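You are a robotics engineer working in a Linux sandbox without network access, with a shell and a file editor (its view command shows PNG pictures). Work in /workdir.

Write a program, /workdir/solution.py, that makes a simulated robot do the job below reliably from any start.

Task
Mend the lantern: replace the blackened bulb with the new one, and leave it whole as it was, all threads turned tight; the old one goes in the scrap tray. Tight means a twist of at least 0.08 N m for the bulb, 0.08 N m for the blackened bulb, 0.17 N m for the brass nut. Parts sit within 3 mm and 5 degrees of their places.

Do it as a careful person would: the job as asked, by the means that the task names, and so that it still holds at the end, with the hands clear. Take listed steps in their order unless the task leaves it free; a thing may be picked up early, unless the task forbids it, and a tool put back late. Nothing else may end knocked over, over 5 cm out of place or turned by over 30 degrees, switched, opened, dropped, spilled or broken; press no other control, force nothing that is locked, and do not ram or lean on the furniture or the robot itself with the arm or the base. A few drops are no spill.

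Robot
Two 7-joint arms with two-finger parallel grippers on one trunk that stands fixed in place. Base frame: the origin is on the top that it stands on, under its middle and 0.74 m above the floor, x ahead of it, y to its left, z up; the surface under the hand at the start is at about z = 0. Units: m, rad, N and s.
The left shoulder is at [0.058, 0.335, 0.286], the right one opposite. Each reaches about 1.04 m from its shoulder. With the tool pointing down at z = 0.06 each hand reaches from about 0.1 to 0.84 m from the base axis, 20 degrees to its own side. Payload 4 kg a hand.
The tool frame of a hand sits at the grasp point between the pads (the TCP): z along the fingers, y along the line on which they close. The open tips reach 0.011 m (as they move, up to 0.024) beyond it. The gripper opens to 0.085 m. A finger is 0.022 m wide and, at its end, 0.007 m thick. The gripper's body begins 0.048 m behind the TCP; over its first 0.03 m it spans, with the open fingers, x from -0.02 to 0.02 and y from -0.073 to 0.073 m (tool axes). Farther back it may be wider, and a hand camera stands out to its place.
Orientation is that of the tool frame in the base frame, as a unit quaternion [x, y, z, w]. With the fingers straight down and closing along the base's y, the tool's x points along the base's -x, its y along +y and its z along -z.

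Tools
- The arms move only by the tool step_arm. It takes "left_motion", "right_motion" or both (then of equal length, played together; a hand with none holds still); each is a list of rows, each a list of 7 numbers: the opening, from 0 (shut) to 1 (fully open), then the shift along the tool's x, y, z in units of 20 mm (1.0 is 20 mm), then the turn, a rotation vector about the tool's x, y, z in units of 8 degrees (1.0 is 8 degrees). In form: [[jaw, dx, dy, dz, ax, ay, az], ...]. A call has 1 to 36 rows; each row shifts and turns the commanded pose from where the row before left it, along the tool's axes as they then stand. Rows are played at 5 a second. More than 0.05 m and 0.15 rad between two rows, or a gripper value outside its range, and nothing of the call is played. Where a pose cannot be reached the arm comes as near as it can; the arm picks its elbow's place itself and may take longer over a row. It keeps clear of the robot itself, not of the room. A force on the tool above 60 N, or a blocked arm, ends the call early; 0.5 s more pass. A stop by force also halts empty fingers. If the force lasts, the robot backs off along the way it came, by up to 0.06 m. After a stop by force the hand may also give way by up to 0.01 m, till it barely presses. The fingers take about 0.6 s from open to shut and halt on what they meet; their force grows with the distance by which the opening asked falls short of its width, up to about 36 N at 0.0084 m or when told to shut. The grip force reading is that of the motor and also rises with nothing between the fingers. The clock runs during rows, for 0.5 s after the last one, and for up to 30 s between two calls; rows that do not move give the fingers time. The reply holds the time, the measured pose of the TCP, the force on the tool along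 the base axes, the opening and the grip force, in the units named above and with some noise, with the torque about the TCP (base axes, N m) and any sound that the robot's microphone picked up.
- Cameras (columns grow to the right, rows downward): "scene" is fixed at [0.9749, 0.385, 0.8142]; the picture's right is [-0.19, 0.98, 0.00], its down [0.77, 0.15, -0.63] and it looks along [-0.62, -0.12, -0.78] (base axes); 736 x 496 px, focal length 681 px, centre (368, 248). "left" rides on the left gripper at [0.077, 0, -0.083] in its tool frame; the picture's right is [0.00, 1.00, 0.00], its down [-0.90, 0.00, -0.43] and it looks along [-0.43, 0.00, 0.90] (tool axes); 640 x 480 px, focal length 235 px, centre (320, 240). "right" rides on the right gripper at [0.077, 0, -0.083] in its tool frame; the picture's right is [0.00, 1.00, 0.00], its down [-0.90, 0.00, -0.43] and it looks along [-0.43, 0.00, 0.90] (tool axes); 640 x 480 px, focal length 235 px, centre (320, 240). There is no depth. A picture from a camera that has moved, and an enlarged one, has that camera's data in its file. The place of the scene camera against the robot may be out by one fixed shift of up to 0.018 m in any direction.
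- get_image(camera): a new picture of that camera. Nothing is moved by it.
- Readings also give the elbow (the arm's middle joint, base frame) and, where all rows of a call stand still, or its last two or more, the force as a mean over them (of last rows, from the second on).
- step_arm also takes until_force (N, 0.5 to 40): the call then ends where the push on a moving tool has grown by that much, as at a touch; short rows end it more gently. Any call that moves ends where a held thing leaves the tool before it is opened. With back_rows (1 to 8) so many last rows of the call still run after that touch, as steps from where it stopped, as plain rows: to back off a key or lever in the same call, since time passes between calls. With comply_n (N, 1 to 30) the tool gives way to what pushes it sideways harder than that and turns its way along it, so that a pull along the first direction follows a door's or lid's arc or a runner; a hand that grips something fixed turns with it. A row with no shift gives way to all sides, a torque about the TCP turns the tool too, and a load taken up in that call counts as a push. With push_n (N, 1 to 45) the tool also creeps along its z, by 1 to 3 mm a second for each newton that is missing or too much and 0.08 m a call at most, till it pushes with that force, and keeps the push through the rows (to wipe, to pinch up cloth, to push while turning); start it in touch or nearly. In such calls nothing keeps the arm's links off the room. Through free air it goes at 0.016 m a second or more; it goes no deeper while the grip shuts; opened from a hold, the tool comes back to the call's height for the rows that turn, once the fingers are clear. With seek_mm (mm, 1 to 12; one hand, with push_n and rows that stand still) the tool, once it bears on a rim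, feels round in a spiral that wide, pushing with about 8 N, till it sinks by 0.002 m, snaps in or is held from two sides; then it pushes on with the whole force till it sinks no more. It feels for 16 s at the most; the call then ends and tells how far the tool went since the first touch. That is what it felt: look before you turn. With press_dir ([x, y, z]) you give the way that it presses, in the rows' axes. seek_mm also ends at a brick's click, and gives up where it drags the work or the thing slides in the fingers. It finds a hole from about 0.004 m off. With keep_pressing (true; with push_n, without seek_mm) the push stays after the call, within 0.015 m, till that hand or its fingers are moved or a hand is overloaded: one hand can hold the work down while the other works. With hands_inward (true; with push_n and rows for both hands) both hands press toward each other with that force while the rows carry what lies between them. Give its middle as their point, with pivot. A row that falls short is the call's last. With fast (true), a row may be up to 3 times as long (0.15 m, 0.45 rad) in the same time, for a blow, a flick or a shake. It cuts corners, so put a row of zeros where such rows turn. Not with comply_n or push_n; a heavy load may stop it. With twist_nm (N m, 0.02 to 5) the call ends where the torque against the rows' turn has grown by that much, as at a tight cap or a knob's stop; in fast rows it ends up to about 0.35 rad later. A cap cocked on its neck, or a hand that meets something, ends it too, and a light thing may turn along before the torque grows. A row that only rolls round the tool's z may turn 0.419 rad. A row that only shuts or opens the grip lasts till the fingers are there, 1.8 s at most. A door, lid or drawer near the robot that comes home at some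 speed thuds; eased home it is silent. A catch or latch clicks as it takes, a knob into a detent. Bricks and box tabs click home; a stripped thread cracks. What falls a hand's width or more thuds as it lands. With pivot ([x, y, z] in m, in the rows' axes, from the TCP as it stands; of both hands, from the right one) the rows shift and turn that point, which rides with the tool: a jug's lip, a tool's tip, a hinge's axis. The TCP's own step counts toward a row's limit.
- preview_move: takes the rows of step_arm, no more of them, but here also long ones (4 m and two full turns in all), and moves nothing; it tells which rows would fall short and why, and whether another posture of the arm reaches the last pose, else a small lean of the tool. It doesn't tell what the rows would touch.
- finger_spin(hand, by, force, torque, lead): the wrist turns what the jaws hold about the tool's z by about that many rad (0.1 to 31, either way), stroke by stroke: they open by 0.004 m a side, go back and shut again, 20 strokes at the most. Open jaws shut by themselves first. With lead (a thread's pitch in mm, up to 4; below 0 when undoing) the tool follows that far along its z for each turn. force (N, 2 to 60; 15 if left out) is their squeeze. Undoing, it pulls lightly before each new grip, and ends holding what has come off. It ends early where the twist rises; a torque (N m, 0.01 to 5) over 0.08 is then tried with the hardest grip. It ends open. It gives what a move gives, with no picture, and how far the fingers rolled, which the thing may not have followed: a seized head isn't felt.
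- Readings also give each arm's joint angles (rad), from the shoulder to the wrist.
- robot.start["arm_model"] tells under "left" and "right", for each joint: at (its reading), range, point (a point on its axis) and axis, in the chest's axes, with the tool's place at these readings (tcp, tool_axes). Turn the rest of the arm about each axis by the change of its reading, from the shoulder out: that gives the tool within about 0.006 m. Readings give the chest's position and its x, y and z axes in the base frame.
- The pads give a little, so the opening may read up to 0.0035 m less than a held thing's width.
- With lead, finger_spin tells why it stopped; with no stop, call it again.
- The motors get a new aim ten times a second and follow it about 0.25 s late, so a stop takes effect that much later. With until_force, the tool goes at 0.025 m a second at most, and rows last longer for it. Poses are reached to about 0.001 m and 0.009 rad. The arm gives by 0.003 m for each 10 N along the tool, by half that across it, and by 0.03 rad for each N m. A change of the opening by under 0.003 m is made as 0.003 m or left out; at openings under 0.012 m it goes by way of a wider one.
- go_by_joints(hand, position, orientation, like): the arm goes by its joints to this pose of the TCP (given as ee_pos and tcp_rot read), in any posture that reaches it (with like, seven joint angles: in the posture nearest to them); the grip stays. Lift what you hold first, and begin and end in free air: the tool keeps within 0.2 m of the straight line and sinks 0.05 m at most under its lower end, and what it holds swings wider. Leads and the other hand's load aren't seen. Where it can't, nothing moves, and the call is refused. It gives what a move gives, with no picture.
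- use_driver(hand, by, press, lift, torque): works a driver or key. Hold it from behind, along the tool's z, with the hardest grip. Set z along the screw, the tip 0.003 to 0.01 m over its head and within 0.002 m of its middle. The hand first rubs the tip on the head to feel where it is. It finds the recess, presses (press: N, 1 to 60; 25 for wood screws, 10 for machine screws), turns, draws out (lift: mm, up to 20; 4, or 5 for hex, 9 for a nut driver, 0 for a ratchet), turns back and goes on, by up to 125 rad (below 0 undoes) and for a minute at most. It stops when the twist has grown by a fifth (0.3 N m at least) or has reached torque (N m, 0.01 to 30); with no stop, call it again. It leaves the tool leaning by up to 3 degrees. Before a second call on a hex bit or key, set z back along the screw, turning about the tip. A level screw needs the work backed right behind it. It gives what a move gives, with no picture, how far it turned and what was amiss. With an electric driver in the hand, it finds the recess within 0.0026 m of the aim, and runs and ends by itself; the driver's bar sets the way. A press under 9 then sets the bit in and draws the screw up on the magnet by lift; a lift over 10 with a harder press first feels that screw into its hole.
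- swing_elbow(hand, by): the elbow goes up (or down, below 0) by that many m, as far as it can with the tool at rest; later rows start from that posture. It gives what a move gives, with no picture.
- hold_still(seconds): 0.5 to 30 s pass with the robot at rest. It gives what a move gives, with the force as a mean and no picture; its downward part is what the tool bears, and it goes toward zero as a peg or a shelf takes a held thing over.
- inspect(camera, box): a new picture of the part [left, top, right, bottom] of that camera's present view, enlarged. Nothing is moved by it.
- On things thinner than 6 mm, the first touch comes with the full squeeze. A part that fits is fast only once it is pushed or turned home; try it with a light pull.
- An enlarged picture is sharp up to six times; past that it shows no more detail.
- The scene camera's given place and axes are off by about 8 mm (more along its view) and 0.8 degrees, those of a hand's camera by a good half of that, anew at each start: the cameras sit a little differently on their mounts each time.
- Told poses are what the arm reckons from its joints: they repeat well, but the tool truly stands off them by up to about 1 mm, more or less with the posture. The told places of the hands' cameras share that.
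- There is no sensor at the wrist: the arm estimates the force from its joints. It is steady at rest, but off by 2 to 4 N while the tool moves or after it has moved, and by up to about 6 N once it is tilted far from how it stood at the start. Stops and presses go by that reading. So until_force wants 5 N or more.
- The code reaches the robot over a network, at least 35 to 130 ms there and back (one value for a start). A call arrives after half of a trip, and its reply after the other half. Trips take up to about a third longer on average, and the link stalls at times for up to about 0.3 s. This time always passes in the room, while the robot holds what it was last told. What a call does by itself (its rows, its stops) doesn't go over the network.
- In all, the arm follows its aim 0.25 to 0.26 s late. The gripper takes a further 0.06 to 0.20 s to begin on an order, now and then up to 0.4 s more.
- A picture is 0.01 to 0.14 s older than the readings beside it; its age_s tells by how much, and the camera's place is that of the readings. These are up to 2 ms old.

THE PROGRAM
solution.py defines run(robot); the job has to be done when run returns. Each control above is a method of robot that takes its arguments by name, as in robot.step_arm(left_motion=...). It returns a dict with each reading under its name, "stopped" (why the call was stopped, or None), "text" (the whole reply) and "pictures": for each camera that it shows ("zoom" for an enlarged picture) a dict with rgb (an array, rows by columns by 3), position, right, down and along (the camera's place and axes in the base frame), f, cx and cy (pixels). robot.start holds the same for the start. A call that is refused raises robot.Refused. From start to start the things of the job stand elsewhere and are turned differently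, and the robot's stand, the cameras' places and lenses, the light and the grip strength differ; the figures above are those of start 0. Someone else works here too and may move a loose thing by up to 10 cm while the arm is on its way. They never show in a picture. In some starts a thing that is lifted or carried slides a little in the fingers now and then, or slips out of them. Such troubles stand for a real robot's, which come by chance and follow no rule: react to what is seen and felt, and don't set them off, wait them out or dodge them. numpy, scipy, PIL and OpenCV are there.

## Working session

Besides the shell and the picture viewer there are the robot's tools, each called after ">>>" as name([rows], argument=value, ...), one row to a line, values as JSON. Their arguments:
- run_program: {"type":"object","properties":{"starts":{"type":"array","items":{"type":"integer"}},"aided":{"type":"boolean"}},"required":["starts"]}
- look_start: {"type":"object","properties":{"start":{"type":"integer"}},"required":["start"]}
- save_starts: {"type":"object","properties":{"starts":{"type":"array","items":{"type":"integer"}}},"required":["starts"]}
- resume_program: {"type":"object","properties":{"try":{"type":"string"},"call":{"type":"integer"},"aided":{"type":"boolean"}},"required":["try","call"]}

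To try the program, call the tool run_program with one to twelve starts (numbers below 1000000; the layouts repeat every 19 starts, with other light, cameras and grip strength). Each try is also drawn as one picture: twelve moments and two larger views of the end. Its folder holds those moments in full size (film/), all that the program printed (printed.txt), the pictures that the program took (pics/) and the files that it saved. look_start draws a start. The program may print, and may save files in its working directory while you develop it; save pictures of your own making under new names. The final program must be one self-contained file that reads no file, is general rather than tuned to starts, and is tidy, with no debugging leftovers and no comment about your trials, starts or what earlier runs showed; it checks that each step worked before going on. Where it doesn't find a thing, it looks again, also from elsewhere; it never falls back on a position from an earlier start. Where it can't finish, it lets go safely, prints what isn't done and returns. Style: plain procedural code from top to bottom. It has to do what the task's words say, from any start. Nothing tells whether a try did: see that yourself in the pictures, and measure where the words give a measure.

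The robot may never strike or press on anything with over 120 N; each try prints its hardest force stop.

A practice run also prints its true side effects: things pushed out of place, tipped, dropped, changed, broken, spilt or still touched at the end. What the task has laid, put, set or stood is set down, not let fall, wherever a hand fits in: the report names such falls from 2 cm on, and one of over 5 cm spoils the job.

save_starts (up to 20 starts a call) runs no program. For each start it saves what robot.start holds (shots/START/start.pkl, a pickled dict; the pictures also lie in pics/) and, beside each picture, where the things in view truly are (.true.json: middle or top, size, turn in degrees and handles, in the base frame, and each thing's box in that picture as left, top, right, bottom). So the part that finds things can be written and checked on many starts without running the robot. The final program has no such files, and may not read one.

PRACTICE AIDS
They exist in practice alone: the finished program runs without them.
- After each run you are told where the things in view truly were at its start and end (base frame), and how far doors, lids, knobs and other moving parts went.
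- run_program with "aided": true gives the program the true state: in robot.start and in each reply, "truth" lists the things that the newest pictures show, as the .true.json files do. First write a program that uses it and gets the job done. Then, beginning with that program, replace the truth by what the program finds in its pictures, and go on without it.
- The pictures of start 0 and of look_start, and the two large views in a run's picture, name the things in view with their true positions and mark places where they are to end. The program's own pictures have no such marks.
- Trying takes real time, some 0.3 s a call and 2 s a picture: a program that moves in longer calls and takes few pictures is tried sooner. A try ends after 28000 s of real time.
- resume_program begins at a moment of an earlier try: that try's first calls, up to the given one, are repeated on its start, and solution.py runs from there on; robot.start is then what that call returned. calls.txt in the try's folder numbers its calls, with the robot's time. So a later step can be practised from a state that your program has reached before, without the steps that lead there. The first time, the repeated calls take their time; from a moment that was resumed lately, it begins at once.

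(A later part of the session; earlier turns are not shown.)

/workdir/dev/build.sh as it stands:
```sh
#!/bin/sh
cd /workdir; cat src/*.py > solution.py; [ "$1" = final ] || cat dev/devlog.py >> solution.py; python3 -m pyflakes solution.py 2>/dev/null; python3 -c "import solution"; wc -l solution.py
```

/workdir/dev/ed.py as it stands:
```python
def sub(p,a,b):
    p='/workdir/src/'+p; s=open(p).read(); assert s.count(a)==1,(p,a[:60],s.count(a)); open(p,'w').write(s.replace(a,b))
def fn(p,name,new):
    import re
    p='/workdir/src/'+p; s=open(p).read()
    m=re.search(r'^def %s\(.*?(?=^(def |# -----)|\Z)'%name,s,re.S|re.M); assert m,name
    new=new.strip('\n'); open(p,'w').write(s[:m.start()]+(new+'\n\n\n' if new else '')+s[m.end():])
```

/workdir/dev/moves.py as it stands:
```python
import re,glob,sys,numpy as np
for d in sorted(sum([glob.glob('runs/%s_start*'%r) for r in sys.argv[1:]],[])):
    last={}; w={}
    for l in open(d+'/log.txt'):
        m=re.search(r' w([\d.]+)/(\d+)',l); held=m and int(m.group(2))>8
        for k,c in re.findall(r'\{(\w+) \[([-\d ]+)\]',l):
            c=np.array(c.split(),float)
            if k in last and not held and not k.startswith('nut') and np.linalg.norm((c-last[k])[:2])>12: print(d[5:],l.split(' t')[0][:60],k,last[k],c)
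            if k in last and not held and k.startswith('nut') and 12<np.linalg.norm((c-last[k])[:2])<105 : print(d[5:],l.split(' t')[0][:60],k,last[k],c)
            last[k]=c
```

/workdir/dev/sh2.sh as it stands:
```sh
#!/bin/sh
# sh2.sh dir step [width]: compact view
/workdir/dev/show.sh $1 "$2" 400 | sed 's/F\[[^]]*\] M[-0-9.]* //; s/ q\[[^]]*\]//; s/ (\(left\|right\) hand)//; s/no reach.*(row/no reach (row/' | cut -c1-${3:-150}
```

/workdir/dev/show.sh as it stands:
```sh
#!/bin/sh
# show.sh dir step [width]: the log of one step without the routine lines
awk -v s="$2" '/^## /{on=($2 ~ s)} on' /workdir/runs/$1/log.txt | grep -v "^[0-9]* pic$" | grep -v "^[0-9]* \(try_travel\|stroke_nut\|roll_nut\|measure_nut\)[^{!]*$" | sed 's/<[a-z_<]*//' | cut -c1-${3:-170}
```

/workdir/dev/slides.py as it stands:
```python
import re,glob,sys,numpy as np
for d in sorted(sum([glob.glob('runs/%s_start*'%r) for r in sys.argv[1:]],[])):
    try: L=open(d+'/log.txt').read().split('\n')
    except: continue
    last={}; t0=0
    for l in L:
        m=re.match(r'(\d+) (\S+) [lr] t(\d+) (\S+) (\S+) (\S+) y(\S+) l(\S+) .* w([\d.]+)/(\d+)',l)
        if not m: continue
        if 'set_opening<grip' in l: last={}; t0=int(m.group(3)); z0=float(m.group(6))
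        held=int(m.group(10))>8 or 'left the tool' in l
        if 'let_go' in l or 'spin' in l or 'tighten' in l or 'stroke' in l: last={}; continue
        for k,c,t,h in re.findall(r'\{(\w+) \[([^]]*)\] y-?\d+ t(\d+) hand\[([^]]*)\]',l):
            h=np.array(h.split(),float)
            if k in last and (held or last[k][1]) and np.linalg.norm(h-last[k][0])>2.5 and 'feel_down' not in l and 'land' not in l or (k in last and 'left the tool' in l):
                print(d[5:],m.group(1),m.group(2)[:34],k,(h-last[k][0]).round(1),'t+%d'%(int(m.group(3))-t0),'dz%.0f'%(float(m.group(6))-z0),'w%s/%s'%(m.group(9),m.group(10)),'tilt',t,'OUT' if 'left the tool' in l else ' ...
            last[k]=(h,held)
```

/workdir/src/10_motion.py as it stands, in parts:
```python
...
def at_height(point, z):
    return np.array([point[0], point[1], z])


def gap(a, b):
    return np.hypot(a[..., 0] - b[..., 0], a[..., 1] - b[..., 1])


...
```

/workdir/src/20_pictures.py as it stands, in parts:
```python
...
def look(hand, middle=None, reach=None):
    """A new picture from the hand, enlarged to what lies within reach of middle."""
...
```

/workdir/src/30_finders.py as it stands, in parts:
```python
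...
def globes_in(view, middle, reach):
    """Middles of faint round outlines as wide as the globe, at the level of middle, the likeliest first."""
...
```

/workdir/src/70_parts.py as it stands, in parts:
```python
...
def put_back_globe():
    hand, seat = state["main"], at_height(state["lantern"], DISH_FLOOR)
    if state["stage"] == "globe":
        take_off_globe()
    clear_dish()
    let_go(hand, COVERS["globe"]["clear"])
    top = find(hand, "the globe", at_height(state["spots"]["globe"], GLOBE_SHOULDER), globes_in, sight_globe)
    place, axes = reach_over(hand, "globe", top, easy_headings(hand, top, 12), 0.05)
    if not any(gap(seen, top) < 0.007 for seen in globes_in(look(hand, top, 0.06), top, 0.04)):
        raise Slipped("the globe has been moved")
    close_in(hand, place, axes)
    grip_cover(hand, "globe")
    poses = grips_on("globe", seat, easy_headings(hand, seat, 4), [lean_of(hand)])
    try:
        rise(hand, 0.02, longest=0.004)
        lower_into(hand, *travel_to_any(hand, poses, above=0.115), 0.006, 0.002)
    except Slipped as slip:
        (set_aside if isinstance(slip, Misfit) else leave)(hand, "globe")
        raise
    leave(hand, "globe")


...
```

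View /tmp/m.png

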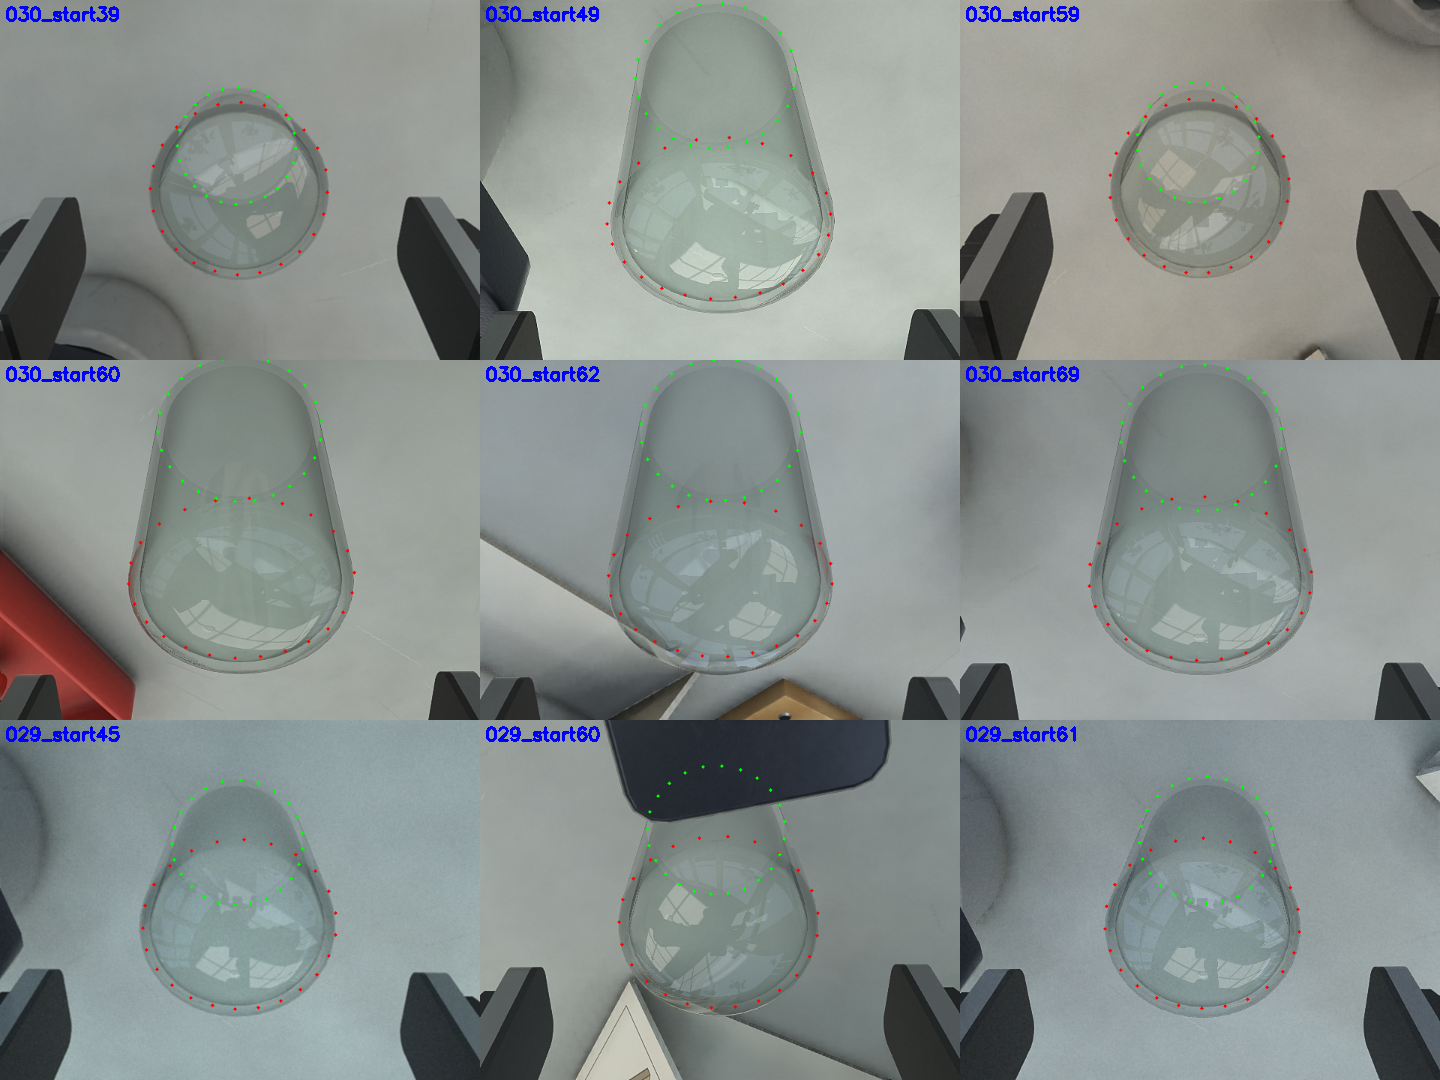

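```bash
cd /workdir && python3 dev/slides.py 030 | cut -c1-170; python3 dev/moves.py 030 | grep -v " old " | cut -c1-170; grep -c "@@ forced" runs/030_start*/log.txt | tr '\n' ' '; dev/sh2.sh 030_start72 put_back_cage 170 | grep -v "no reach"; dev/sh2.sh 030_start71 put_back_cage 170 | grep -v "no reach"; dev/sh2.sh 030_start71 "put_back_nut" 170 | grep -v "no reach" | head -24;  dev/sh2.sh 030_start71 "take_off_nut" 170 | grep -v "no reach" | tail -14
```

```text
030_start39 233 try_travel<travel_to_any<lay_in_tr old [ 0.2 -0.4  3.6] t+22 dz-33 w31.9/43 tilt 49 
030_start39 298 try_travel<travel_to_any<put_back_ globe [0.2 1.1 2.3] t+8 dz184 w56.9/25 tilt 1 
030_start60 235 straighten<mind_posture<travel_to_ old [ 0.5 -0.8  2.7] t+6 dz214 w31.9/25 tilt 1 
030_start62 243 try_travel<travel_to_any<lay_in_tr old [ 0.4 -0.6  3.3] t+20 dz-31 w32.0/23 tilt 47 
030_start69 220 try_travel<travel_to_any<set_aside globe [-0.3  0.1  7.5] t+10 dz-22 w56.8/24 tilt 0 
030_start69 240 try_travel<travel_to_any<look_from old [0.2 1.2 6.2] t+12 dz54 w31.7/26 tilt 0 
030_start69 304 lower_into<put_back_globe globe [ 3.2 -0.1  5.4] t+12 dz73 w56.8/26 tilt 0 
030_start74 234 straighten<mind_posture<travel_to_ old [0.5 0.6 7.3] t+13 dz215 w31.7/20 tilt 0 
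030_start39 419 pic {nut0 [ 237 -316   64] y177 nut1 [ 257. -463.   64.] [ 294. -436.   67.]
030_start59 295 globe [128. -32.  47.] [  93. -102.   50.]
030_start59 296 pic {globe [  86 -116   48] y58 globe [  93. -102.   50.] [  86. -116.   48.]
030_start74 295 globe [116. -31.  47.] [ 76. -76.  47.]
runs/030_start39/log.txt:0 runs/030_start49/log.txt:0 runs/030_start59/log.txt:0 runs/030_start60/log.txt:0 runs/030_start62/log.txt:0 runs/030_start69/log.txt:0 runs/030_start71/log.txt:0 runs/030_start72/log.txt:0 runs/030_start73/log.txt:0 runs/030_start74/log.txt:0 runs/030_start75/log.txt:0 runs/030_start82/log.txt:0 ## put_back_cage at call 309 t808
314 set_opening r t811 174.0 -366.2 239.7 y163 l0 w50.1/0 e1
  = sight_cage [ 0.5822 -0.6529  0.0015]
  = find [ 0.5822 -0.6529  0.0015]
323 close_in r t822 576.7 -650.0 166.3 y-32 l18 w50.1/0 e13
324 close_in r t824 578.0 -650.4 135.6 y-31 l18 w50.1/0 e12
325 set_opening r t825 577.9 -650.3 135.6 y-31 l18 w21.9/38 e12 {cage [ 582 -653   65] y-122 t0 hand[17.3  0.1 68.6]}
326 put_back_cage r t827 577.7 -650.1 156.2 y-31 l18 w21.9/37 e13 {cage [ 582 -653   85] y-122 t0 hand[17.4  0.1 69.2]}
  = cage_in_hand ([0.0368 0.001  0.1292], -0.01012)
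329 try_travel r t828 577.8 -650.3 173.0 y-31 l18 w21.9/38 e13 {cage [ 582 -653  102] y-122 t0 hand[17.3  0.1 69. ]}
330 try_travel r t832 244.5 -393.1 321.3 y46 l18 w21.9/37 e-13 {cage [ 248 -389  250] y-45 t1 hand[17.1  0.2 69.4]}
331 try_travel r t832 244.8 -393.3 317.0 y46 l19 w21.9/37 e-13 {cage [ 249 -389  246] y-45 t1 hand[16.9  0.2 69.2]}
332 lower_into r t837 243.6 -393.6 215.0 y46 l18 w21.9/37 e-8 {cage [ 247 -389  144] y-45 t1 hand[16.7  0.5 69.3]}
333 land r t838 243.5 -393.4 214.7 y46 l18 w21.9/37 e-8
334 land r t838 244.6 -393.3 214.3 y46 l18 w21.9/37 e-8 {cage [ 248 -389  143] y-45 t1 hand[17.   0.3 69.5]}
335 feel_down r t841 244.8 -392.7 201.9 y45 l18 w21.9/37 e-7 !row 9: force {cage [ 249 -389  131] y-45 t1 hand[16.6 -0.6 69.1]}
336 land r t842 244.7 -393.2 217.2 y46 l18 w21.9/37 e-8 {cage [ 249 -389  146] y-45 t1 hand[16.7  0.  69.5]}
337 land r t843 243.6 -394.4 216.8 y46 l18 w21.9/38 e-8 {cage [ 248 -390  146] y-45 t1 hand[16.4 -0.1 69.2]}
338 feel_down r t846 243.4 -394.4 191.2 y46 l18 w21.9/37 e-6 !row 15: force {cage [ 247 -391  120] y-45 t0 hand[17.7 -0.2 69.1]}
339 set_opening r t848 243.4 -394.4 191.2 y46 l18 w50.4/0 e-6 {cage [ 247 -390  120] y-45 t0 hand[17.1  0.5 69.4]}
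340 leave r t848 242.8 -394.3 241.6 y45 l18 w50.4/0 e-10
## put_back_cage at call 303 t774
308 set_opening r t780 174.1 -365.8 240.1 y163 l0 w49.9/0 e34
  = sight_cage [ 0.4724 -0.7115  0.0015]
  = find [ 0.4724 -0.7115  0.0015]
317 close_in r t789 468.4 -708.2 166.7 y137 l18 w49.9/0 e-25
318 close_in r t791 468.2 -707.4 136.1 y137 l18 w49.9/0 e-24
319 set_opening r t792 468.1 -707.3 135.9 y137 l18 w22.1/36 e-24
320 put_back_cage r t794 468.2 -707.5 156.2 y137 l18 w22.1/36 e-24 {cage [ 474 -712   85] y-133 t0 hand[-15.   -0.8  70. ]}
  = cage_in_hand ([-0.0351 -0.0005  0.13  ], 0.00051)
323 try_travel r t795 467.9 -707.8 173.2 y137 l18 w22.1/35 e-25 {cage [ 473 -713  101] y-133 t0 hand[-15.4   0.2  70.9]}
324 try_travel r t799 244.2 -393.1 322.0 y-135 l18 w22.1/36 e-64 {cage [ 249 -388  250] y-45 t0 hand[-15.7  -0.2  70.6]}
325 try_travel r t800 243.2 -392.9 317.2 y-135 l18 w22.1/36 e-64 {cage [ 248 -388  245] y-45 t0 hand[-15.8  -0.1  70.8]}
326 lower_into r t805 242.6 -393.5 215.1 y-135 l18 w22.1/35 e-59 {cage [ 248 -389  143] y-45 t0 hand[-15.6   0.7  70.7]}
327 land r t806 242.7 -393.7 215.3 y-135 l18 w22.1/36 e-59
328 feel_down r t809 243.0 -393.6 192.1 y-135 l18 w22.1/35 e-57 !row 14: force {cage [ 248 -389  120] y-45 t0 hand[-15.8   0.4  70.7]}
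329 set_opening r t810 243.0 -393.5 192.1 y-135 l18 w49.7/0 e-57
330 leave r t811 242.6 -393.7 241.7 y-135 l18 w49.7/0 e-61
## put_back_nut at call 330 t811
331 set_opening r t812 242.7 -393.7 241.6 y-135 l18 w31.7/0 e-61
332 keep_elbow_up r t815 242.7 -393.6 241.5 y-135 l18 w31.7/0 e-23 !right hand out of reach, approached as far as the arm can: row 1
334 straighten r t816 242.6 -393.8 360.2 y-135 l18 w31.7/0 e-46
335 straighten r t824 461.9 -455.0 359.8 y163 l0 w31.7/0 e-2
  = see_nut ([ 0.2554 -0.4612  0.0727], [ 0.2555 -0.4613  0.0724], 0.01235)
  = find [ 0.2554 -0.4612  0.0727]
340 close_in r t831 257.5 -465.4 110.2 y-62 l15 w31.7/0 e-7
341 close_in r t832 257.2 -465.1 85.8 y-62 l15 w31.7/0 e-8
342 set_opening r t833 257.3 -465.3 86.1 y-62 l15 w23.9/25 e-8 {nut1 [ 255 -461   64] y45 t0 hand[-0.9 -0.1 22.6]}
343 carry_nut r t836 294.4 -441.5 100.8 y-87 l15 w23.9/25 e-7 {nut1 [ 294 -437   79] y20 t1 hand[-1.4 -0.2 22.2]}
  = see_nut ([ 0.2937 -0.4373  0.0862], [ 0.2938 -0.4369  0.0874], 0.01220)
345 lower_into r t837 294.6 -440.3 101.5 y-87 l15 w23.9/24 e-7 {nut1 [ 294 -435   80] y20 t1 hand[-0.6 -0.3 22.1]}
346 land r t838 294.5 -440.3 101.3 y-87 l15 w23.9/25 e-7
347 feel_down r t840 294.2 -440.4 95.1 y-87 l15 w23.9/24 e-7 !row 5: force {nut1 [ 294 -436   73] y20 t0 hand[-1.6  0.  22.5]}
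348 set_opening r t841 294.1 -440.3 95.1 y-87 l15 w32.0/0 e-7
350 stroke_nut r t852 296.9 -440.7 94.9 y-62 l15 w32.0/0 e-9 {nut1 [ 294 -436   73] y-59 t0 hand[-0.4 -0.3 22.6]}
352 stroke_nut r t862 295.7 -440.9 94.7 y-62 l15 w32.0/0 e-9 {nut1 [ 294 -436   73] y-138 t0 hand[-0.7  0.8 22.3]}
354 stroke_nut r t874 294.8 -439.8 94.1 y-62 l15 w32.5/0 e-9 {nut1 [ 294 -436   72] y132 t0 hand[-2.1  1.  22.3]}
  = see_nut ([ 0.2935 -0.436   0.0804], [ 0.2936 -0.4356  0.0812], 0.01224)
  = measure_nut 0.00536
358 stroke_nut r t885 295.7 -439.8 93.9 y-62 l15 w32.0/0 e-10 {nut1 [ 294 -436   72] y61 t0 hand[-1.5  0.2 22.2]}
360 stroke_nut r t896 296.1 -440.7 93.9 y-62 l15 w31.7/0 e-9 {nut1 [ 294 -436   72] y-20 t0 hand[-0.8  0.4 22.5]}
362 stroke_nut r t906 296.1 -440.5 93.2 y-62 l15 w32.0/0 e-9 {nut1 [ 294 -436   72] y-100 t0 hand[-0.6  0.2 21.8]}
169 stroke_nut r t381 293.9 -441.0 93.7 y-87 l15 w32.0/0 e-21 {nut1 [ 294 -436   73] y-117 t0 hand[-0.5  0.3 21.3]}
171 stroke_nut r t391 293.5 -441.3 92.2 y-87 l15 w31.7/0 e-21 {nut1 [ 294 -436   73] y-43 t0 hand[ 0.2  0.9 19.9]}
173 stroke_nut r t399 294.2 -440.3 92.9 y-87 l15 w32.0/0 e-21 {nut1 [ 294 -435   73] y18 t0 hand[ 0.   0.  20.6]}
  = see_nut ([ 0.2939 -0.4356  0.0808], [ 0.2939 -0.4361  0.0796], 0.01245)
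  = measure_nut 0.00583
176 undo_nut r t400 294.0 -442.0 94.2 y-87 l15 w32.0/0 e-22
177 set_opening r t402 294.0 -441.9 94.1 y-87 l15 w23.9/25 e-22 {nut1 [ 294 -435   73] y19 t0 hand[ 1.1  0.4 22.2]}
178 lifts_off r t403 294.0 -441.5 99.2 y-87 l15 w23.9/24 e-21 {nut1 [ 294 -435   78] y19 t0 hand[ 0.7  0.4 22.2]}
  = lifts_off True
179 carry_nut r t406 259.0 -466.6 90.4 y-62 l15 w23.9/25 e-25 {nut1 [ 256 -461   69] y44 t1 hand[ 0.7 -0.1 22.3]}
180 feel_down r t408 258.7 -466.6 85.1 y-62 l15 w23.9/25 e-25 !row 5: force {nut1 [ 256 -461   64] y44 t0 hand[ 0.6  0.2 22. ]}
181 set_opening r t408 258.7 -466.6 85.0 y-62 l15 w32.0/0 e-25
182 park_nut r t409 258.5 -466.1 115.4 y-62 l15 w32.0/0 e-24
  = see_nut ([ 0.2558 -0.4613  0.0724], [ 0.2558 -0.4614  0.072 ], 0.01235)
```

```bash
cd /workdir && cat > /tmp/e3.py <<'E'
import sys; sys.path.insert(0,'dev')
from ed import *
sub('70_parts.py','''    if not any(gap(seen, top) < 0.007 for seen in globes_in(look(hand, top, 0.06), top, 0.04)):
''','''    view = look(hand, top, 0.06)
    if not any(gap(seen, top) < 0.007 for level in (top, at_height(top, 0.002)) for seen in globes_in(view, level, 0.04)):
''')
E
python3 /tmp/e3.py; dev/build.sh; cp -r src old/src_031
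```

```text
1676 solution.py
```

>>> run_program(starts=[77,78,79,80,81,83,84,85,86,87,88,95], aided=true)

```text
start 77: the program ran to its end; ended at 1193 s after 493 calls; force stops 0; side effects: none; picture: runs/031_start77/film.png
truly, at the start (base frame, m): glass globe middle [0.247, -0.389, 0.103], turned -45.0 degrees; wire cage middle [0.247, -0.389, 0.12], turned -45.0 degrees; bulb middle [0.363, -0.708, 0.016], turned -67.0 degrees; brass nut middle [0.201, -0.342, 0.067], turned -45.0 degrees; brass nut middle [0.294, -0.436, 0.067], turned -45.0 degrees; blackened bulb middle [0.247, -0.389, 0.098], turned -45.0 degrees; scrap tray top [0.439, -0.519, 0.004], turned 121.0 degrees; scrap tray middle [0.439, -0.519, 0.015], turned -59.0 degrees; leaflet middle [0.56, -0.22, 0.133], turned -41.0 degrees; bulb block middle [0.291, -0.6, 0.012], turned -41.0 degrees
truly, at the end (base frame, m): glass globe middle [0.248, -0.389, 0.103], turned -45.0 degrees; wire cage middle [0.247, -0.389, 0.12], turned -45.0 degrees; bulb middle [0.247, -0.389, 0.098], turned 33.0 degrees; brass nut middle [0.201, -0.342, 0.067], turned 79.0 degrees; brass nut middle [0.294, -0.436, 0.067], turned 115.0 degrees; blackened bulb middle [0.442, -0.516, 0.021], turned 104.0 degrees; scrap tray top [0.439, -0.519, 0.004], turned 121.0 degrees; bulb block middle [0.291, -0.6, 0.012], turned -41.0 degrees; scrap tray middle [0.439, -0.519, 0.015], turned -59.0 degrees
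The lantern is mended.

start 78: the program ran to its end; ended at 1203 s after 510 calls; force stops 0; side effects: none; picture: runs/031_start78/film.png
truly, at the start (base frame, m): glass globe middle [0.247, -0.389, 0.103], turned -45.0 degrees; wire cage middle [0.247, -0.389, 0.12], turned -45.0 degrees; bulb middle [0.359, -0.549, 0.016], turned -19.0 degrees; brass nut middle [0.201, -0.342, 0.067], turned -45.0 degrees; brass nut middle [0.294, -0.436, 0.067], turned -45.0 degrees; blackened bulb middle [0.247, -0.389, 0.098], turned -45.0 degrees; scrap tray top [0.493, -0.608, 0.004], turned 137.0 degrees; scrap tray middle [0.493, -0.608, 0.015], turned -43.0 degrees; leaflet middle [0.39, -0.189, 0.133], turned -55.0 degrees; bulb block middle [0.267, -0.618, 0.012], turned -44.0 degrees
truly, at the end (base frame, m): glass globe middle [0.247, -0.389, 0.103], turned 45.0 degrees; wire cage middle [0.247, -0.389, 0.12], turned -45.0 degrees; bulb middle [0.247, -0.389, 0.098], turned -115.0 degrees; brass nut middle [0.201, -0.342, 0.067], turned -140.0 degrees; brass nut middle [0.294, -0.436, 0.067], turned 48.0 degrees; blackened bulb middle [0.49, -0.617, 0.021], turned -46.0 degrees; scrap tray top [0.493, -0.608, 0.004], turned 137.0 degrees; bulb block middle [0.267, -0.618, 0.012], turned -44.0 degrees; scrap tray middle [0.493, -0.608, 0.015], turned -43.0 degrees; leaflet middle [0.39, -0.189, 0.133], turned -55.0 degrees
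The lantern is mended.

start 79: the program ran to its end; ended at 1277 s after 513 calls; force stops 0; side effects: none; picture: runs/031_start79/film.png
truly, at the start (base frame, m): glass globe middle [0.247, -0.389, 0.103], turned -45.0 degrees; wire cage middle [0.247, -0.389, 0.12], turned -45.0 degrees; bulb middle [0.311, -0.692, 0.016], turned -134.0 degrees; brass nut middle [0.201, -0.342, 0.067], turned -45.0 degrees; brass nut middle [0.294, -0.436, 0.067], turned -45.0 degrees; blackened bulb middle [0.247, -0.389, 0.098], turned -45.0 degrees; scrap tray top [0.525, -0.533, 0.004], turned 103.0 degrees; bulb block middle [0.38, -0.641, 0.012], turned -50.0 degrees; leaflet middle [0.406, -0.124, 0.133], turned -38.0 degrees; scrap tray middle [0.525, -0.533, 0.015], turned -77.0 degrees
truly, at the end (base frame, m): glass globe middle [0.248, -0.389, 0.103], turned 45.0 degrees; wire cage middle [0.247, -0.388, 0.12], turned -45.0 degrees; bulb middle [0.247, -0.389, 0.098], turned -101.0 degrees; brass nut middle [0.201, -0.342, 0.067], turned -6.0 degrees; brass nut middle [0.294, -0.436, 0.067], turned 116.0 degrees; blackened bulb middle [0.517, -0.525, 0.021], turned -166.0 degrees; scrap tray top [0.525, -0.533, 0.004], turned 103.0 degrees; bulb block middle [0.38, -0.641, 0.012], turned -50.0 degrees; leaflet middle [0.406, -0.124, 0.133], turned -38.0 degrees
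The lantern is mended.

start 80: the program ran to its end; ended at 1216 s after 518 calls; force stops 0; side effects: none; picture: runs/031_start80/film.png
truly, at the start (base frame, m): glass globe middle [0.247, -0.389, 0.103], turned -45.0 degrees; wire cage middle [0.247, -0.389, 0.12], turned -45.0 degrees; bulb middle [0.425, -0.669, 0.016], turned -6.0 degrees; brass nut middle [0.201, -0.342, 0.067], turned -45.0 degrees; brass nut middle [0.294, -0.436, 0.067], turned -45.0 degrees; blackened bulb middle [0.247, -0.389, 0.098], turned -45.0 degrees; scrap tray top [0.463, -0.517, 0.004], turned 140.0 degrees; leaflet middle [0.418, -0.147, 0.133], turned -56.0 degrees; bulb block middle [0.299, -0.57, 0.012], turned -82.0 degrees; scrap tray middle [0.463, -0.517, 0.015], turned -40.0 degrees
truly, at the end (base frame, m): glass globe middle [0.247, -0.39, 0.103], turned -45.0 degrees; wire cage middle [0.247, -0.388, 0.12], turned -45.0 degrees; bulb middle [0.247, -0.389, 0.098], turned 11.0 degrees; brass nut middle [0.201, -0.342, 0.067], turned -45.0 degrees; brass nut middle [0.294, -0.436, 0.067], turned -32.0 degrees; blackened bulb middle [0.455, -0.517, 0.021], turned -63.0 degrees; scrap tray top [0.463, -0.517, 0.004], turned 140.0 degrees; bulb block middle [0.299, -0.57, 0.012], turned -82.0 degrees; leaflet middle [0.418, -0.147, 0.133], turned -56.0 degrees
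The lantern is mended.

start 81: the program ran to its end; ended at 1427 s after 681 calls; force stops 0; side effects: none; picture: runs/031_start81/film.png
truly, at the start (base frame, m): glass globe middle [0.247, -0.389, 0.103], turned -45.0 degrees; wire cage middle [0.247, -0.389, 0.12], turned -45.0 degrees; bulb middle [0.383, -0.488, 0.016], turned -91.0 degrees; brass nut middle [0.201, -0.342, 0.067], turned -45.0 degrees; brass nut middle [0.294, -0.436, 0.067], turned -45.0 degrees; blackened bulb middle [0.247, -0.389, 0.098], turned -45.0 degrees; scrap tray top [0.527, -0.559, 0.004], turned 139.0 degrees; leaflet middle [0.346, -0.12, 0.133], turned -51.0 degrees; scrap tray middle [0.527, -0.559, 0.015], turned -41.0 degrees; bulb block middle [0.234, -0.609, 0.012], turned -45.0 degrees
truly, at the end (base frame, m): glass globe middle [0.247, -0.388, 0.103], turned 44.0 degrees; wire cage middle [0.248, -0.388, 0.12], turned -45.0 degrees; bulb middle [0.247, -0.389, 0.098], turned -67.0 degrees; brass nut middle [0.201, -0.342, 0.067], turned 180.0 degrees; blackened bulb middle [0.533, -0.55, 0.021], turned 120.0 degrees; scrap tray top [0.527, -0.559, 0.004], turned 139.0 degrees; bulb block middle [0.234, -0.609, 0.012], turned -45.0 degrees; leaflet middle [0.346, -0.12, 0.133], turned -51.0 degrees; scrap tray middle [0.527, -0.559, 0.015], turned -41.0 degrees
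Trying again: a part does not go into its seat.
Trying again: a part does not go into its seat.
The lantern is mended.

start 83: the program ran to its end; ended at 1211 s after 508 calls; force stops 0; side effects: none; picture: runs/031_start83/film.png
truly, at the start (base frame, m): glass globe middle [0.247, -0.389, 0.103], turned -45.0 degrees; wire cage middle [0.247, -0.389, 0.12], turned -45.0 degrees; bulb middle [0.229, -0.595, 0.016], turned 74.0 degrees; brass nut middle [0.201, -0.342, 0.067], turned -45.0 degrees; brass nut middle [0.294, -0.436, 0.067], turned -45.0 degrees; blackened bulb middle [0.247, -0.389, 0.098], turned -45.0 degrees; scrap tray top [0.523, -0.555, 0.004], turned 142.0 degrees; leaflet middle [0.477, -0.215, 0.133], turned -53.0 degrees; scrap tray middle [0.523, -0.555, 0.015], turned -38.0 degrees; bulb block middle [0.392, -0.625, 0.012], turned -27.0 degrees
truly, at the end (base frame, m): glass globe middle [0.247, -0.389, 0.103], turned 44.0 degrees; wire cage middle [0.248, -0.39, 0.12], turned -45.0 degrees; brass nut middle [0.201, -0.342, 0.067], turned 67.0 degrees; brass nut middle [0.294, -0.436, 0.067], turned 32.0 degrees; blackened bulb middle [0.513, -0.561, 0.021], turned -61.0 degrees; scrap tray top [0.523, -0.555, 0.004], turned 142.0 degrees; bulb block middle [0.392, -0.625, 0.012], turned -27.0 degrees
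The lantern is mended.

start 84: the program ran to its end; ended at 1257 s after 527 calls; force stops 0; side effects: none; picture: runs/031_start84/film.png
truly, at the start (base frame, m): glass globe middle [0.247, -0.389, 0.103], turned -45.0 degrees; wire cage middle [0.247, -0.389, 0.12], turned -45.0 degrees; bulb middle [0.276, -0.586, 0.016], turned 62.0 degrees; brass nut middle [0.201, -0.342, 0.067], turned -45.0 degrees; brass nut middle [0.294, -0.436, 0.067], turned -45.0 degrees; blackened bulb middle [0.247, -0.389, 0.098], turned -45.0 degrees; scrap tray top [0.521, -0.462, 0.004], turned 111.0 degrees; leaflet middle [0.38, -0.1, 0.133], turned -50.0 degrees; bulb block middle [0.342, -0.681, 0.012], turned -43.0 degrees; scrap tray middle [0.521, -0.462, 0.015], turned -69.0 degrees
truly, at the end (base frame, m): glass globe middle [0.247, -0.389, 0.103], turned -46.0 degrees; wire cage middle [0.248, -0.389, 0.12], turned -45.0 degrees; brass nut middle [0.201, -0.342, 0.067], turned -41.0 degrees; blackened bulb middle [0.525, -0.453, 0.021], turned 119.0 degrees; scrap tray top [0.521, -0.461, 0.004], turned 111.0 degrees; bulb block middle [0.342, -0.681, 0.012], turned -43.0 degrees; leaflet middle [0.38, -0.1, 0.133], turned -50.0 degrees
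Trying again: the new bulb has to be laid where it is easier to take.
The lantern is mended.

start 85: the program ran to its end; ended at 997 s after 474 calls; force stops 0; side effects: none; picture: runs/031_start85/film.png
truly, at the start (base frame, m): glass globe middle [0.247, -0.389, 0.103], turned -45.0 degrees; wire cage middle [0.247, -0.389, 0.12], turned -45.0 degrees; bulb middle [0.21, -0.576, 0.016], turned -37.0 degrees; brass nut middle [0.201, -0.342, 0.067], turned -45.0 degrees; brass nut middle [0.294, -0.436, 0.067], turned -45.0 degrees; blackened bulb middle [0.247, -0.389, 0.098], turned -45.0 degrees; scrap tray top [0.517, -0.557, 0.004], turned 155.0 degrees; leaflet middle [0.394, -0.202, 0.133], turned -48.0 degrees; scrap tray middle [0.517, -0.557, 0.015], turned -25.0 degrees; bulb block middle [0.405, -0.649, 0.012], turned -48.0 degrees
truly, at the end (base frame, m): glass globe middle [0.247, -0.389, 0.103], turned 44.0 degrees; wire cage middle [0.247, -0.389, 0.12], turned -45.0 degrees; bulb middle [0.247, -0.389, 0.098], turned -32.0 degrees; brass nut middle [0.237, -0.317, 0.064], turned 135.0 degrees; brass nut middle [0.276, -0.444, 0.064], turned 54.0 degrees; blackened bulb middle [0.507, -0.559, 0.021], turned -63.0 degrees; scrap tray top [0.517, -0.557, 0.004], turned 155.0 degrees; leaflet middle [0.394, -0.202, 0.133], turned -48.0 degrees; bulb block middle [0.405, -0.649, 0.012], turned -48.0 degrees; scrap tray middle [0.517, -0.557, 0.015], turned -25.0 degrees
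Trying again: the right hand lost what it held.
Trying again: the new bulb has to be laid where it is easier to take.
Trying again: the right hand lost what it held.
Trying again: the right hand came down on something.
Trying again: the right hand came down on something.
Trying again: the right hand came down on something.
Trying again: the right hand came down on something.
Trying again: the right hand came down on something.
Trying again: the right hand came down on something.
Trying again: the right hand came down on something.
Stopped: a grip fails again and again. Not done: screwing the far nut tight, screwing the near nut tight.

start 86: the program ran to its end; ended at 1271 s after 509 calls; force stops 0; side effects: none; picture: runs/031_start86/film.png
truly, at the start (base frame, m): glass globe middle [0.247, -0.389, 0.103], turned -45.0 degrees; wire cage middle [0.247, -0.389, 0.12], turned -45.0 degrees; bulb middle [0.209, -0.601, 0.016], turned -66.0 degrees; brass nut middle [0.201, -0.342, 0.067], turned -45.0 degrees; brass nut middle [0.294, -0.436, 0.067], turned -45.0 degrees; blackened bulb middle [0.247, -0.389, 0.098], turned -45.0 degrees; scrap tray top [0.512, -0.569, 0.004], turned 140.0 degrees; leaflet middle [0.508, -0.195, 0.133], turned -33.0 degrees; scrap tray middle [0.512, -0.569, 0.015], turned -40.0 degrees; bulb block middle [0.381, -0.65, 0.012], turned -32.0 degrees
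truly, at the end (base frame, m): glass globe middle [0.248, -0.388, 0.103], turned 45.0 degrees; wire cage middle [0.248, -0.388, 0.12], turned -45.0 degrees; bulb middle [0.247, -0.389, 0.098], turned 42.0 degrees; brass nut middle [0.201, -0.342, 0.067], turned 67.0 degrees; brass nut middle [0.294, -0.436, 0.067], turned 79.0 degrees; blackened bulb middle [0.52, -0.565, 0.021], turned 118.0 degrees; scrap tray top [0.512, -0.569, 0.004], turned 140.0 degrees; bulb block middle [0.381, -0.65, 0.012], turned -32.0 degrees; scrap tray middle [0.512, -0.569, 0.015], turned -40.0 degrees
The lantern is mended.

start 87: the program ran to its end; ended at 1161 s after 504 calls; force stops 0; side effects: none; picture: runs/031_start87/film.png
truly, at the start (base frame, m): glass globe middle [0.247, -0.389, 0.103], turned -45.0 degrees; wire cage middle [0.247, -0.389, 0.12], turned -45.0 degrees; bulb middle [0.423, -0.732, 0.016], turned -70.0 degrees; brass nut middle [0.201, -0.342, 0.067], turned -45.0 degrees; brass nut middle [0.294, -0.436, 0.067], turned -45.0 degrees; blackened bulb middle [0.247, -0.389, 0.098], turned -45.0 degrees; scrap tray top [0.459, -0.515, 0.004], turned 136.0 degrees; leaflet middle [0.47, -0.226, 0.133], turned -39.0 degrees; bulb block middle [0.319, -0.621, 0.012], turned -23.0 degrees; scrap tray middle [0.459, -0.515, 0.015], turned -44.0 degrees
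truly, at the end (base frame, m): glass globe middle [0.248, -0.388, 0.103], turned -50.0 degrees; wire cage middle [0.248, -0.388, 0.12], turned -45.0 degrees; bulb middle [0.247, -0.389, 0.098], turned -109.0 degrees; brass nut middle [0.201, -0.342, 0.067], turned -39.0 degrees; brass nut middle [0.294, -0.436, 0.067], turned 2.0 degrees; blackened bulb middle [0.453, -0.517, 0.021], turned -62.0 degrees; scrap tray top [0.459, -0.515, 0.004], turned 136.0 degrees; bulb block middle [0.319, -0.621, 0.012], turned -23.0 degrees
The lantern is mended.

start 88: the program ran to its end; ended at 1306 s after 587 calls; force stops 0; side effects: none; picture: runs/031_start88/film.png
truly, at the start (base frame, m): glass globe middle [0.247, -0.389, 0.103], turned -45.0 degrees; wire cage middle [0.247, -0.389, 0.12], turned -45.0 degrees; bulb middle [0.242, -0.6, 0.016], turned -94.0 degrees; brass nut middle [0.201, -0.342, 0.067], turned -45.0 degrees; brass nut middle [0.294, -0.436, 0.067], turned -45.0 degrees; blackened bulb middle [0.247, -0.389, 0.098], turned -45.0 degrees; scrap tray top [0.467, -0.507, 0.004], turned 150.0 degrees; leaflet middle [0.45, -0.158, 0.133], turned -53.0 degrees; scrap tray middle [0.467, -0.507, 0.015], turned -30.0 degrees; bulb block middle [0.328, -0.665, 0.012], turned -84.0 degrees
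truly, at the end (base frame, m): glass globe middle [0.248, -0.388, 0.103], turned -141.0 degrees; wire cage middle [0.248, -0.389, 0.12], turned -45.0 degrees; bulb middle [0.247, -0.389, 0.098], turned -45.0 degrees; brass nut middle [0.201, -0.342, 0.067], turned 94.0 degrees; brass nut middle [0.294, -0.436, 0.067], turned 117.0 degrees; blackened bulb middle [0.476, -0.513, 0.021], turned -97.0 degrees; scrap tray top [0.467, -0.507, 0.004], turned 150.0 degrees; bulb block middle [0.328, -0.665, 0.012], turned -84.0 degrees; leaflet middle [0.45, -0.158, 0.133], turned -53.0 degrees
Trying again: a part does not go into its seat.
The lantern is mended.

start 95: the program ran to its end; ended at 1058 s after 451 calls; force stops 0; side effects: none; picture: runs/031_start95/film.png
truly, at the start (base frame, m): glass globe middle [0.389, 0.248, 0.103], turned 45.0 degrees; wire cage middle [0.389, 0.248, 0.12], turned 45.0 degrees; bulb middle [0.488, 0.386, 0.016], turned 7.0 degrees; brass nut middle [0.342, 0.201, 0.067], turned 45.0 degrees; brass nut middle [0.436, 0.294, 0.067], turned 45.0 degrees; blackened bulb middle [0.389, 0.248, 0.098], turned 45.0 degrees; scrap tray top [0.567, 0.527, 0.004], turned -126.0 degrees; leaflet middle [0.277, 0.534, 0.133], turned 40.0 degrees; scrap tray middle [0.567, 0.527, 0.015], turned 54.0 degrees; bulb block middle [0.565, 0.313, 0.012], turned 70.0 degrees
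truly, at the end (base frame, m): glass globe middle [0.389, 0.247, 0.103], turned 44.0 degrees; wire cage middle [0.389, 0.247, 0.12], turned 45.0 degrees; bulb middle [0.389, 0.248, 0.098], turned -60.0 degrees; brass nut middle [0.342, 0.201, 0.067], turned -105.0 degrees; brass nut middle [0.436, 0.294, 0.067], turned 165.0 degrees; blackened bulb middle [0.568, 0.533, 0.02], turned 167.0 degrees; scrap tray top [0.567, 0.527, 0.004], turned -126.0 degrees; leaflet middle [0.277, 0.534, 0.133], turned 40.0 degrees; scrap tray middle [0.567, 0.527, 0.015], turned 54.0 degrees; bulb block middle [0.565, 0.313, 0.012], turned 70.0 degrees
The lantern is mended.
```

```bash
cd /workdir; python3 dev/slides.py 031 | cut -c1-170; python3 dev/moves.py 031 | grep -v " old " | cut -c1-170; grep -n "RAISE" runs/031_start{81,85,88}/log.txt | cut -c1-200; dev/sh2.sh 031_start85 "put_back_nut" 190 | grep -v "no reach" | head -40
```

```text
031_start79 201 try_travel<travel_to_any<set_aside cage [-0.1 -0.3  3.5] t+9 dz-21 w21.8/34 tilt 0 
031_start81 235 straighten<mind_posture<travel_to_ old [-0.2  0.8  3.5] t+5 dz214 w31.9/35 tilt 1 
031_start81 421 try_travel<travel_to_any<put_back_ cage [0.  0.9 3.5] t+8 dz181 w21.6/28 tilt 0 
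031_start84 236 try_travel<travel_to_any<lay_in_tr old [0.3 0.2 3. ] t+15 dz-60 w32.0/23 tilt 45 
031_start85 226 try_travel<travel_to_any<set_aside cage [ 1.9 -0.6  4.8] t+9 dz-20 w21.1/38 tilt 0 
031_start85 399 carry_nut<start_nut<put_back_nut nut1 [-0.3 -3.5 12.9] t+2 dz13 w17.9/0 tilt 0 OUT
031_start87 175 carry_nut<park_nut<take_off_nut nut1 [1.5 1.  6.4] t+4 dz-2 w23.9/24 tilt 12 
031_start87 226 straighten<mind_posture<travel_to_ old [-1.2  1.1  4.6] t+19 dz215 w32.0/25 tilt 1 
031_start88 190 try_travel<travel_to_any<set_aside cage [-0.5 -0.4  7.4] t+9 dz-21 w21.3/33 tilt 0 
031_start88 289 try_travel<travel_to_any<put_back_ globe [-1.1 -0.3  5.2] t+8 dz182 w56.8/19 tilt 0 
031_start85 399 carry_nut<start_nut<put_back_nut r nut1 [ 258. -463.   64.] [ 276. -444.   64.]
runs/031_start81/log.txt:402:  RAISE put_back_cage Misfit('a part does not go into its seat') ['wrapped', 'put_back_cage', 'lower_into']
runs/031_start81/log.txt:490:  RAISE put_back_cage Misfit('a part does not go into its seat') ['wrapped', 'put_back_cage', 'lower_into']
runs/031_start85/log.txt:220:  RAISE take_off_cage Slipped('the right hand lost what it held') ['set_aside', 'rise', 'move', 'follow']
runs/031_start85/log.txt:299:  RAISE fit_new_bulb Misfit('the new bulb has to be laid where it is easier to take') ['wrapped', 'fit_new_bulb', 'stand_new_bulb']
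runs/031_start85/log.txt:408:  RAISE put_back_nut Slipped('the right hand lost what it held') ['put_back_nut', 'start_nut', 'carry_nut', 'follow']
runs/031_start85/log.txt:421:  RAISE put_back_nut Slipped('the right hand came down on something') ['put_back_nut', 'start_nut', 'fetch_nut', 'close_in']
runs/031_start85/log.txt:434:  RAISE put_back_nut Slipped('the right hand came down on something') ['put_back_nut', 'start_nut', 'fetch_nut', 'close_in']
runs/031_start85/log.txt:447:  RAISE put_back_nut Slipped('the right hand came down on something') ['put_back_nut', 'start_nut', 'fetch_nut', 'close_in']
runs/031_start85/log.txt:460:  RAISE put_back_nut Slipped('the right hand came down on something') ['put_back_nut', 'start_nut', 'fetch_nut', 'close_in']
runs/031_start85/log.txt:473:  RAISE put_back_nut Slipped('the right hand came down on something') ['put_back_nut', 'start_nut', 'fetch_nut', 'close_in']
runs/031_start85/log.txt:486:  RAISE put_back_nut Slipped('the right hand came down on something') ['put_back_nut', 'start_nut', 'fetch_nut', 'close_in']
runs/031_start85/log.txt:499:  RAISE put_back_nut Slipped('the right hand came down on something') ['put_back_nut', 'start_nut', 'fetch_nut', 'close_in']
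runs/031_start88/log.txt:403:  RAISE put_back_cage Misfit('a part does not go into its seat') ['wrapped', 'put_back_cage', 'lower_into']
## put_back_nut at call 390 t912
391 set_opening r t913 246.5 -388.5 242.9 y-135 l0 w31.7/0 e6
  = see_nut ([ 0.2568 -0.4622  0.0723], [ 0.2568 -0.4622  0.0723], 0.01237)
  = find [ 0.2568 -0.4622  0.0723]
396 close_in r t919 259.5 -466.9 111.2 y-61 l15 w31.7/0 e-5
397 close_in r t921 259.1 -466.2 84.8 y-61 l15 w31.7/0 e-5
398 set_opening r t922 259.0 -466.4 85.7 y-61 l15 w25.0/43 e-5 {nut1 [ 258 -463   64] y58 t0 hand[-2.3  0.7 21.9]}
399 carry_nut r t924 280.4 -449.7 98.3 y-77 l15 w17.9/0 e-4 !row 8: the held thing left the tool {nut1 [ 276 -444   64] y54 t0 hand[-2.6 -2.8 34.8]}
  RAISE put_back_nut Slipped('the right hand lost what it held') ['put_back_nut', 'start_nut', 'carry_nut', 'follow']
400 _run_code r t926 280.6 -449.9 98.3 y-77 l15 w17.9/0 e-4
## put_back_nut at call 400 t926
401 set_opening r t927 280.6 -449.8 98.3 y-77 l15 w32.0/0 e-4
  = see_nut ([ 0.2757 -0.4428  0.0723], [ 0.2756 -0.442   0.075 ], 0.01212)
  = find [ 0.2757 -0.4428  0.0723]
407 close_in r t932 280.0 -445.9 113.0 y-40 l15 w32.0/0 e-8
408 close_in r t934 280.2 -446.6 92.0 y-40 l15 w32.3/0 e-8 !row 1: force
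409 close_in r t934 279.2 -446.0 122.2 y-40 l15 w32.0/0 e-7
  RAISE put_back_nut Slipped('the right hand came down on something') ['put_back_nut', 'start_nut', 'fetch_nut', 'close_in']
410 _run_code r t936 279.4 -446.3 122.2 y-40 l15 w32.0/0 e-7
## put_back_nut at call 410 t936
411 set_opening r t937 279.4 -446.3 122.3 y-40 l15 w32.0/0 e-7
  = see_nut ([ 0.2753 -0.4427  0.0726], [ 0.2753 -0.4428  0.0723], 0.01240)
  = find [ 0.2753 -0.4427  0.0726]
417 close_in r t941 279.7 -446.4 110.8 y-40 l15 w32.0/0 e-8
418 close_in r t943 279.3 -446.1 92.2 y-41 l15 w32.3/0 e-8 !row 1: force
419 close_in r t944 278.3 -445.7 122.0 y-41 l15 w32.0/0 e-8
  RAISE put_back_nut Slipped('the right hand came down on something') ['put_back_nut', 'start_nut', 'fetch_nut', 'close_in']
420 _run_code r t945 278.5 -445.7 122.3 y-41 l15 w32.0/0 e-8
## put_back_nut at call 420 t945
421 set_opening r t946 278.5 -445.7 122.3 y-41 l15 w32.0/0 e-8
  = see_nut ([ 0.2754 -0.4426  0.0726], [ 0.2754 -0.4426  0.0726], 0.01237)
  = find [ 0.2754 -0.4426  0.0726]
427 close_in r t950 279.3 -446.1 111.2 y-40 l15 w32.0/0 e-8
428 close_in r t952 278.9 -446.6 92.2 y-40 l15 w32.3/0 e-9 !row 1: force
429 close_in r t952 278.3 -445.8 122.1 y-41 l15 w32.0/0 e-8
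  RAISE put_back_nut Slipped('the right hand came down on something') ['put_back_nut', 'start_nut', 'fetch_nut', 'close_in']
430 _run_code r t954 278.4 -445.8 122.0 y-41 l15 w32.0/0 e-8
## put_back_nut at call 430 t954
431 set_opening r t955 278.4 -445.8 122.1 y-41 l15 w32.0/0 e-8
  = see_nut ([ 0.2752 -0.4428  0.0722], [ 0.2751 -0.4427  0.0726], 0.01233)
```

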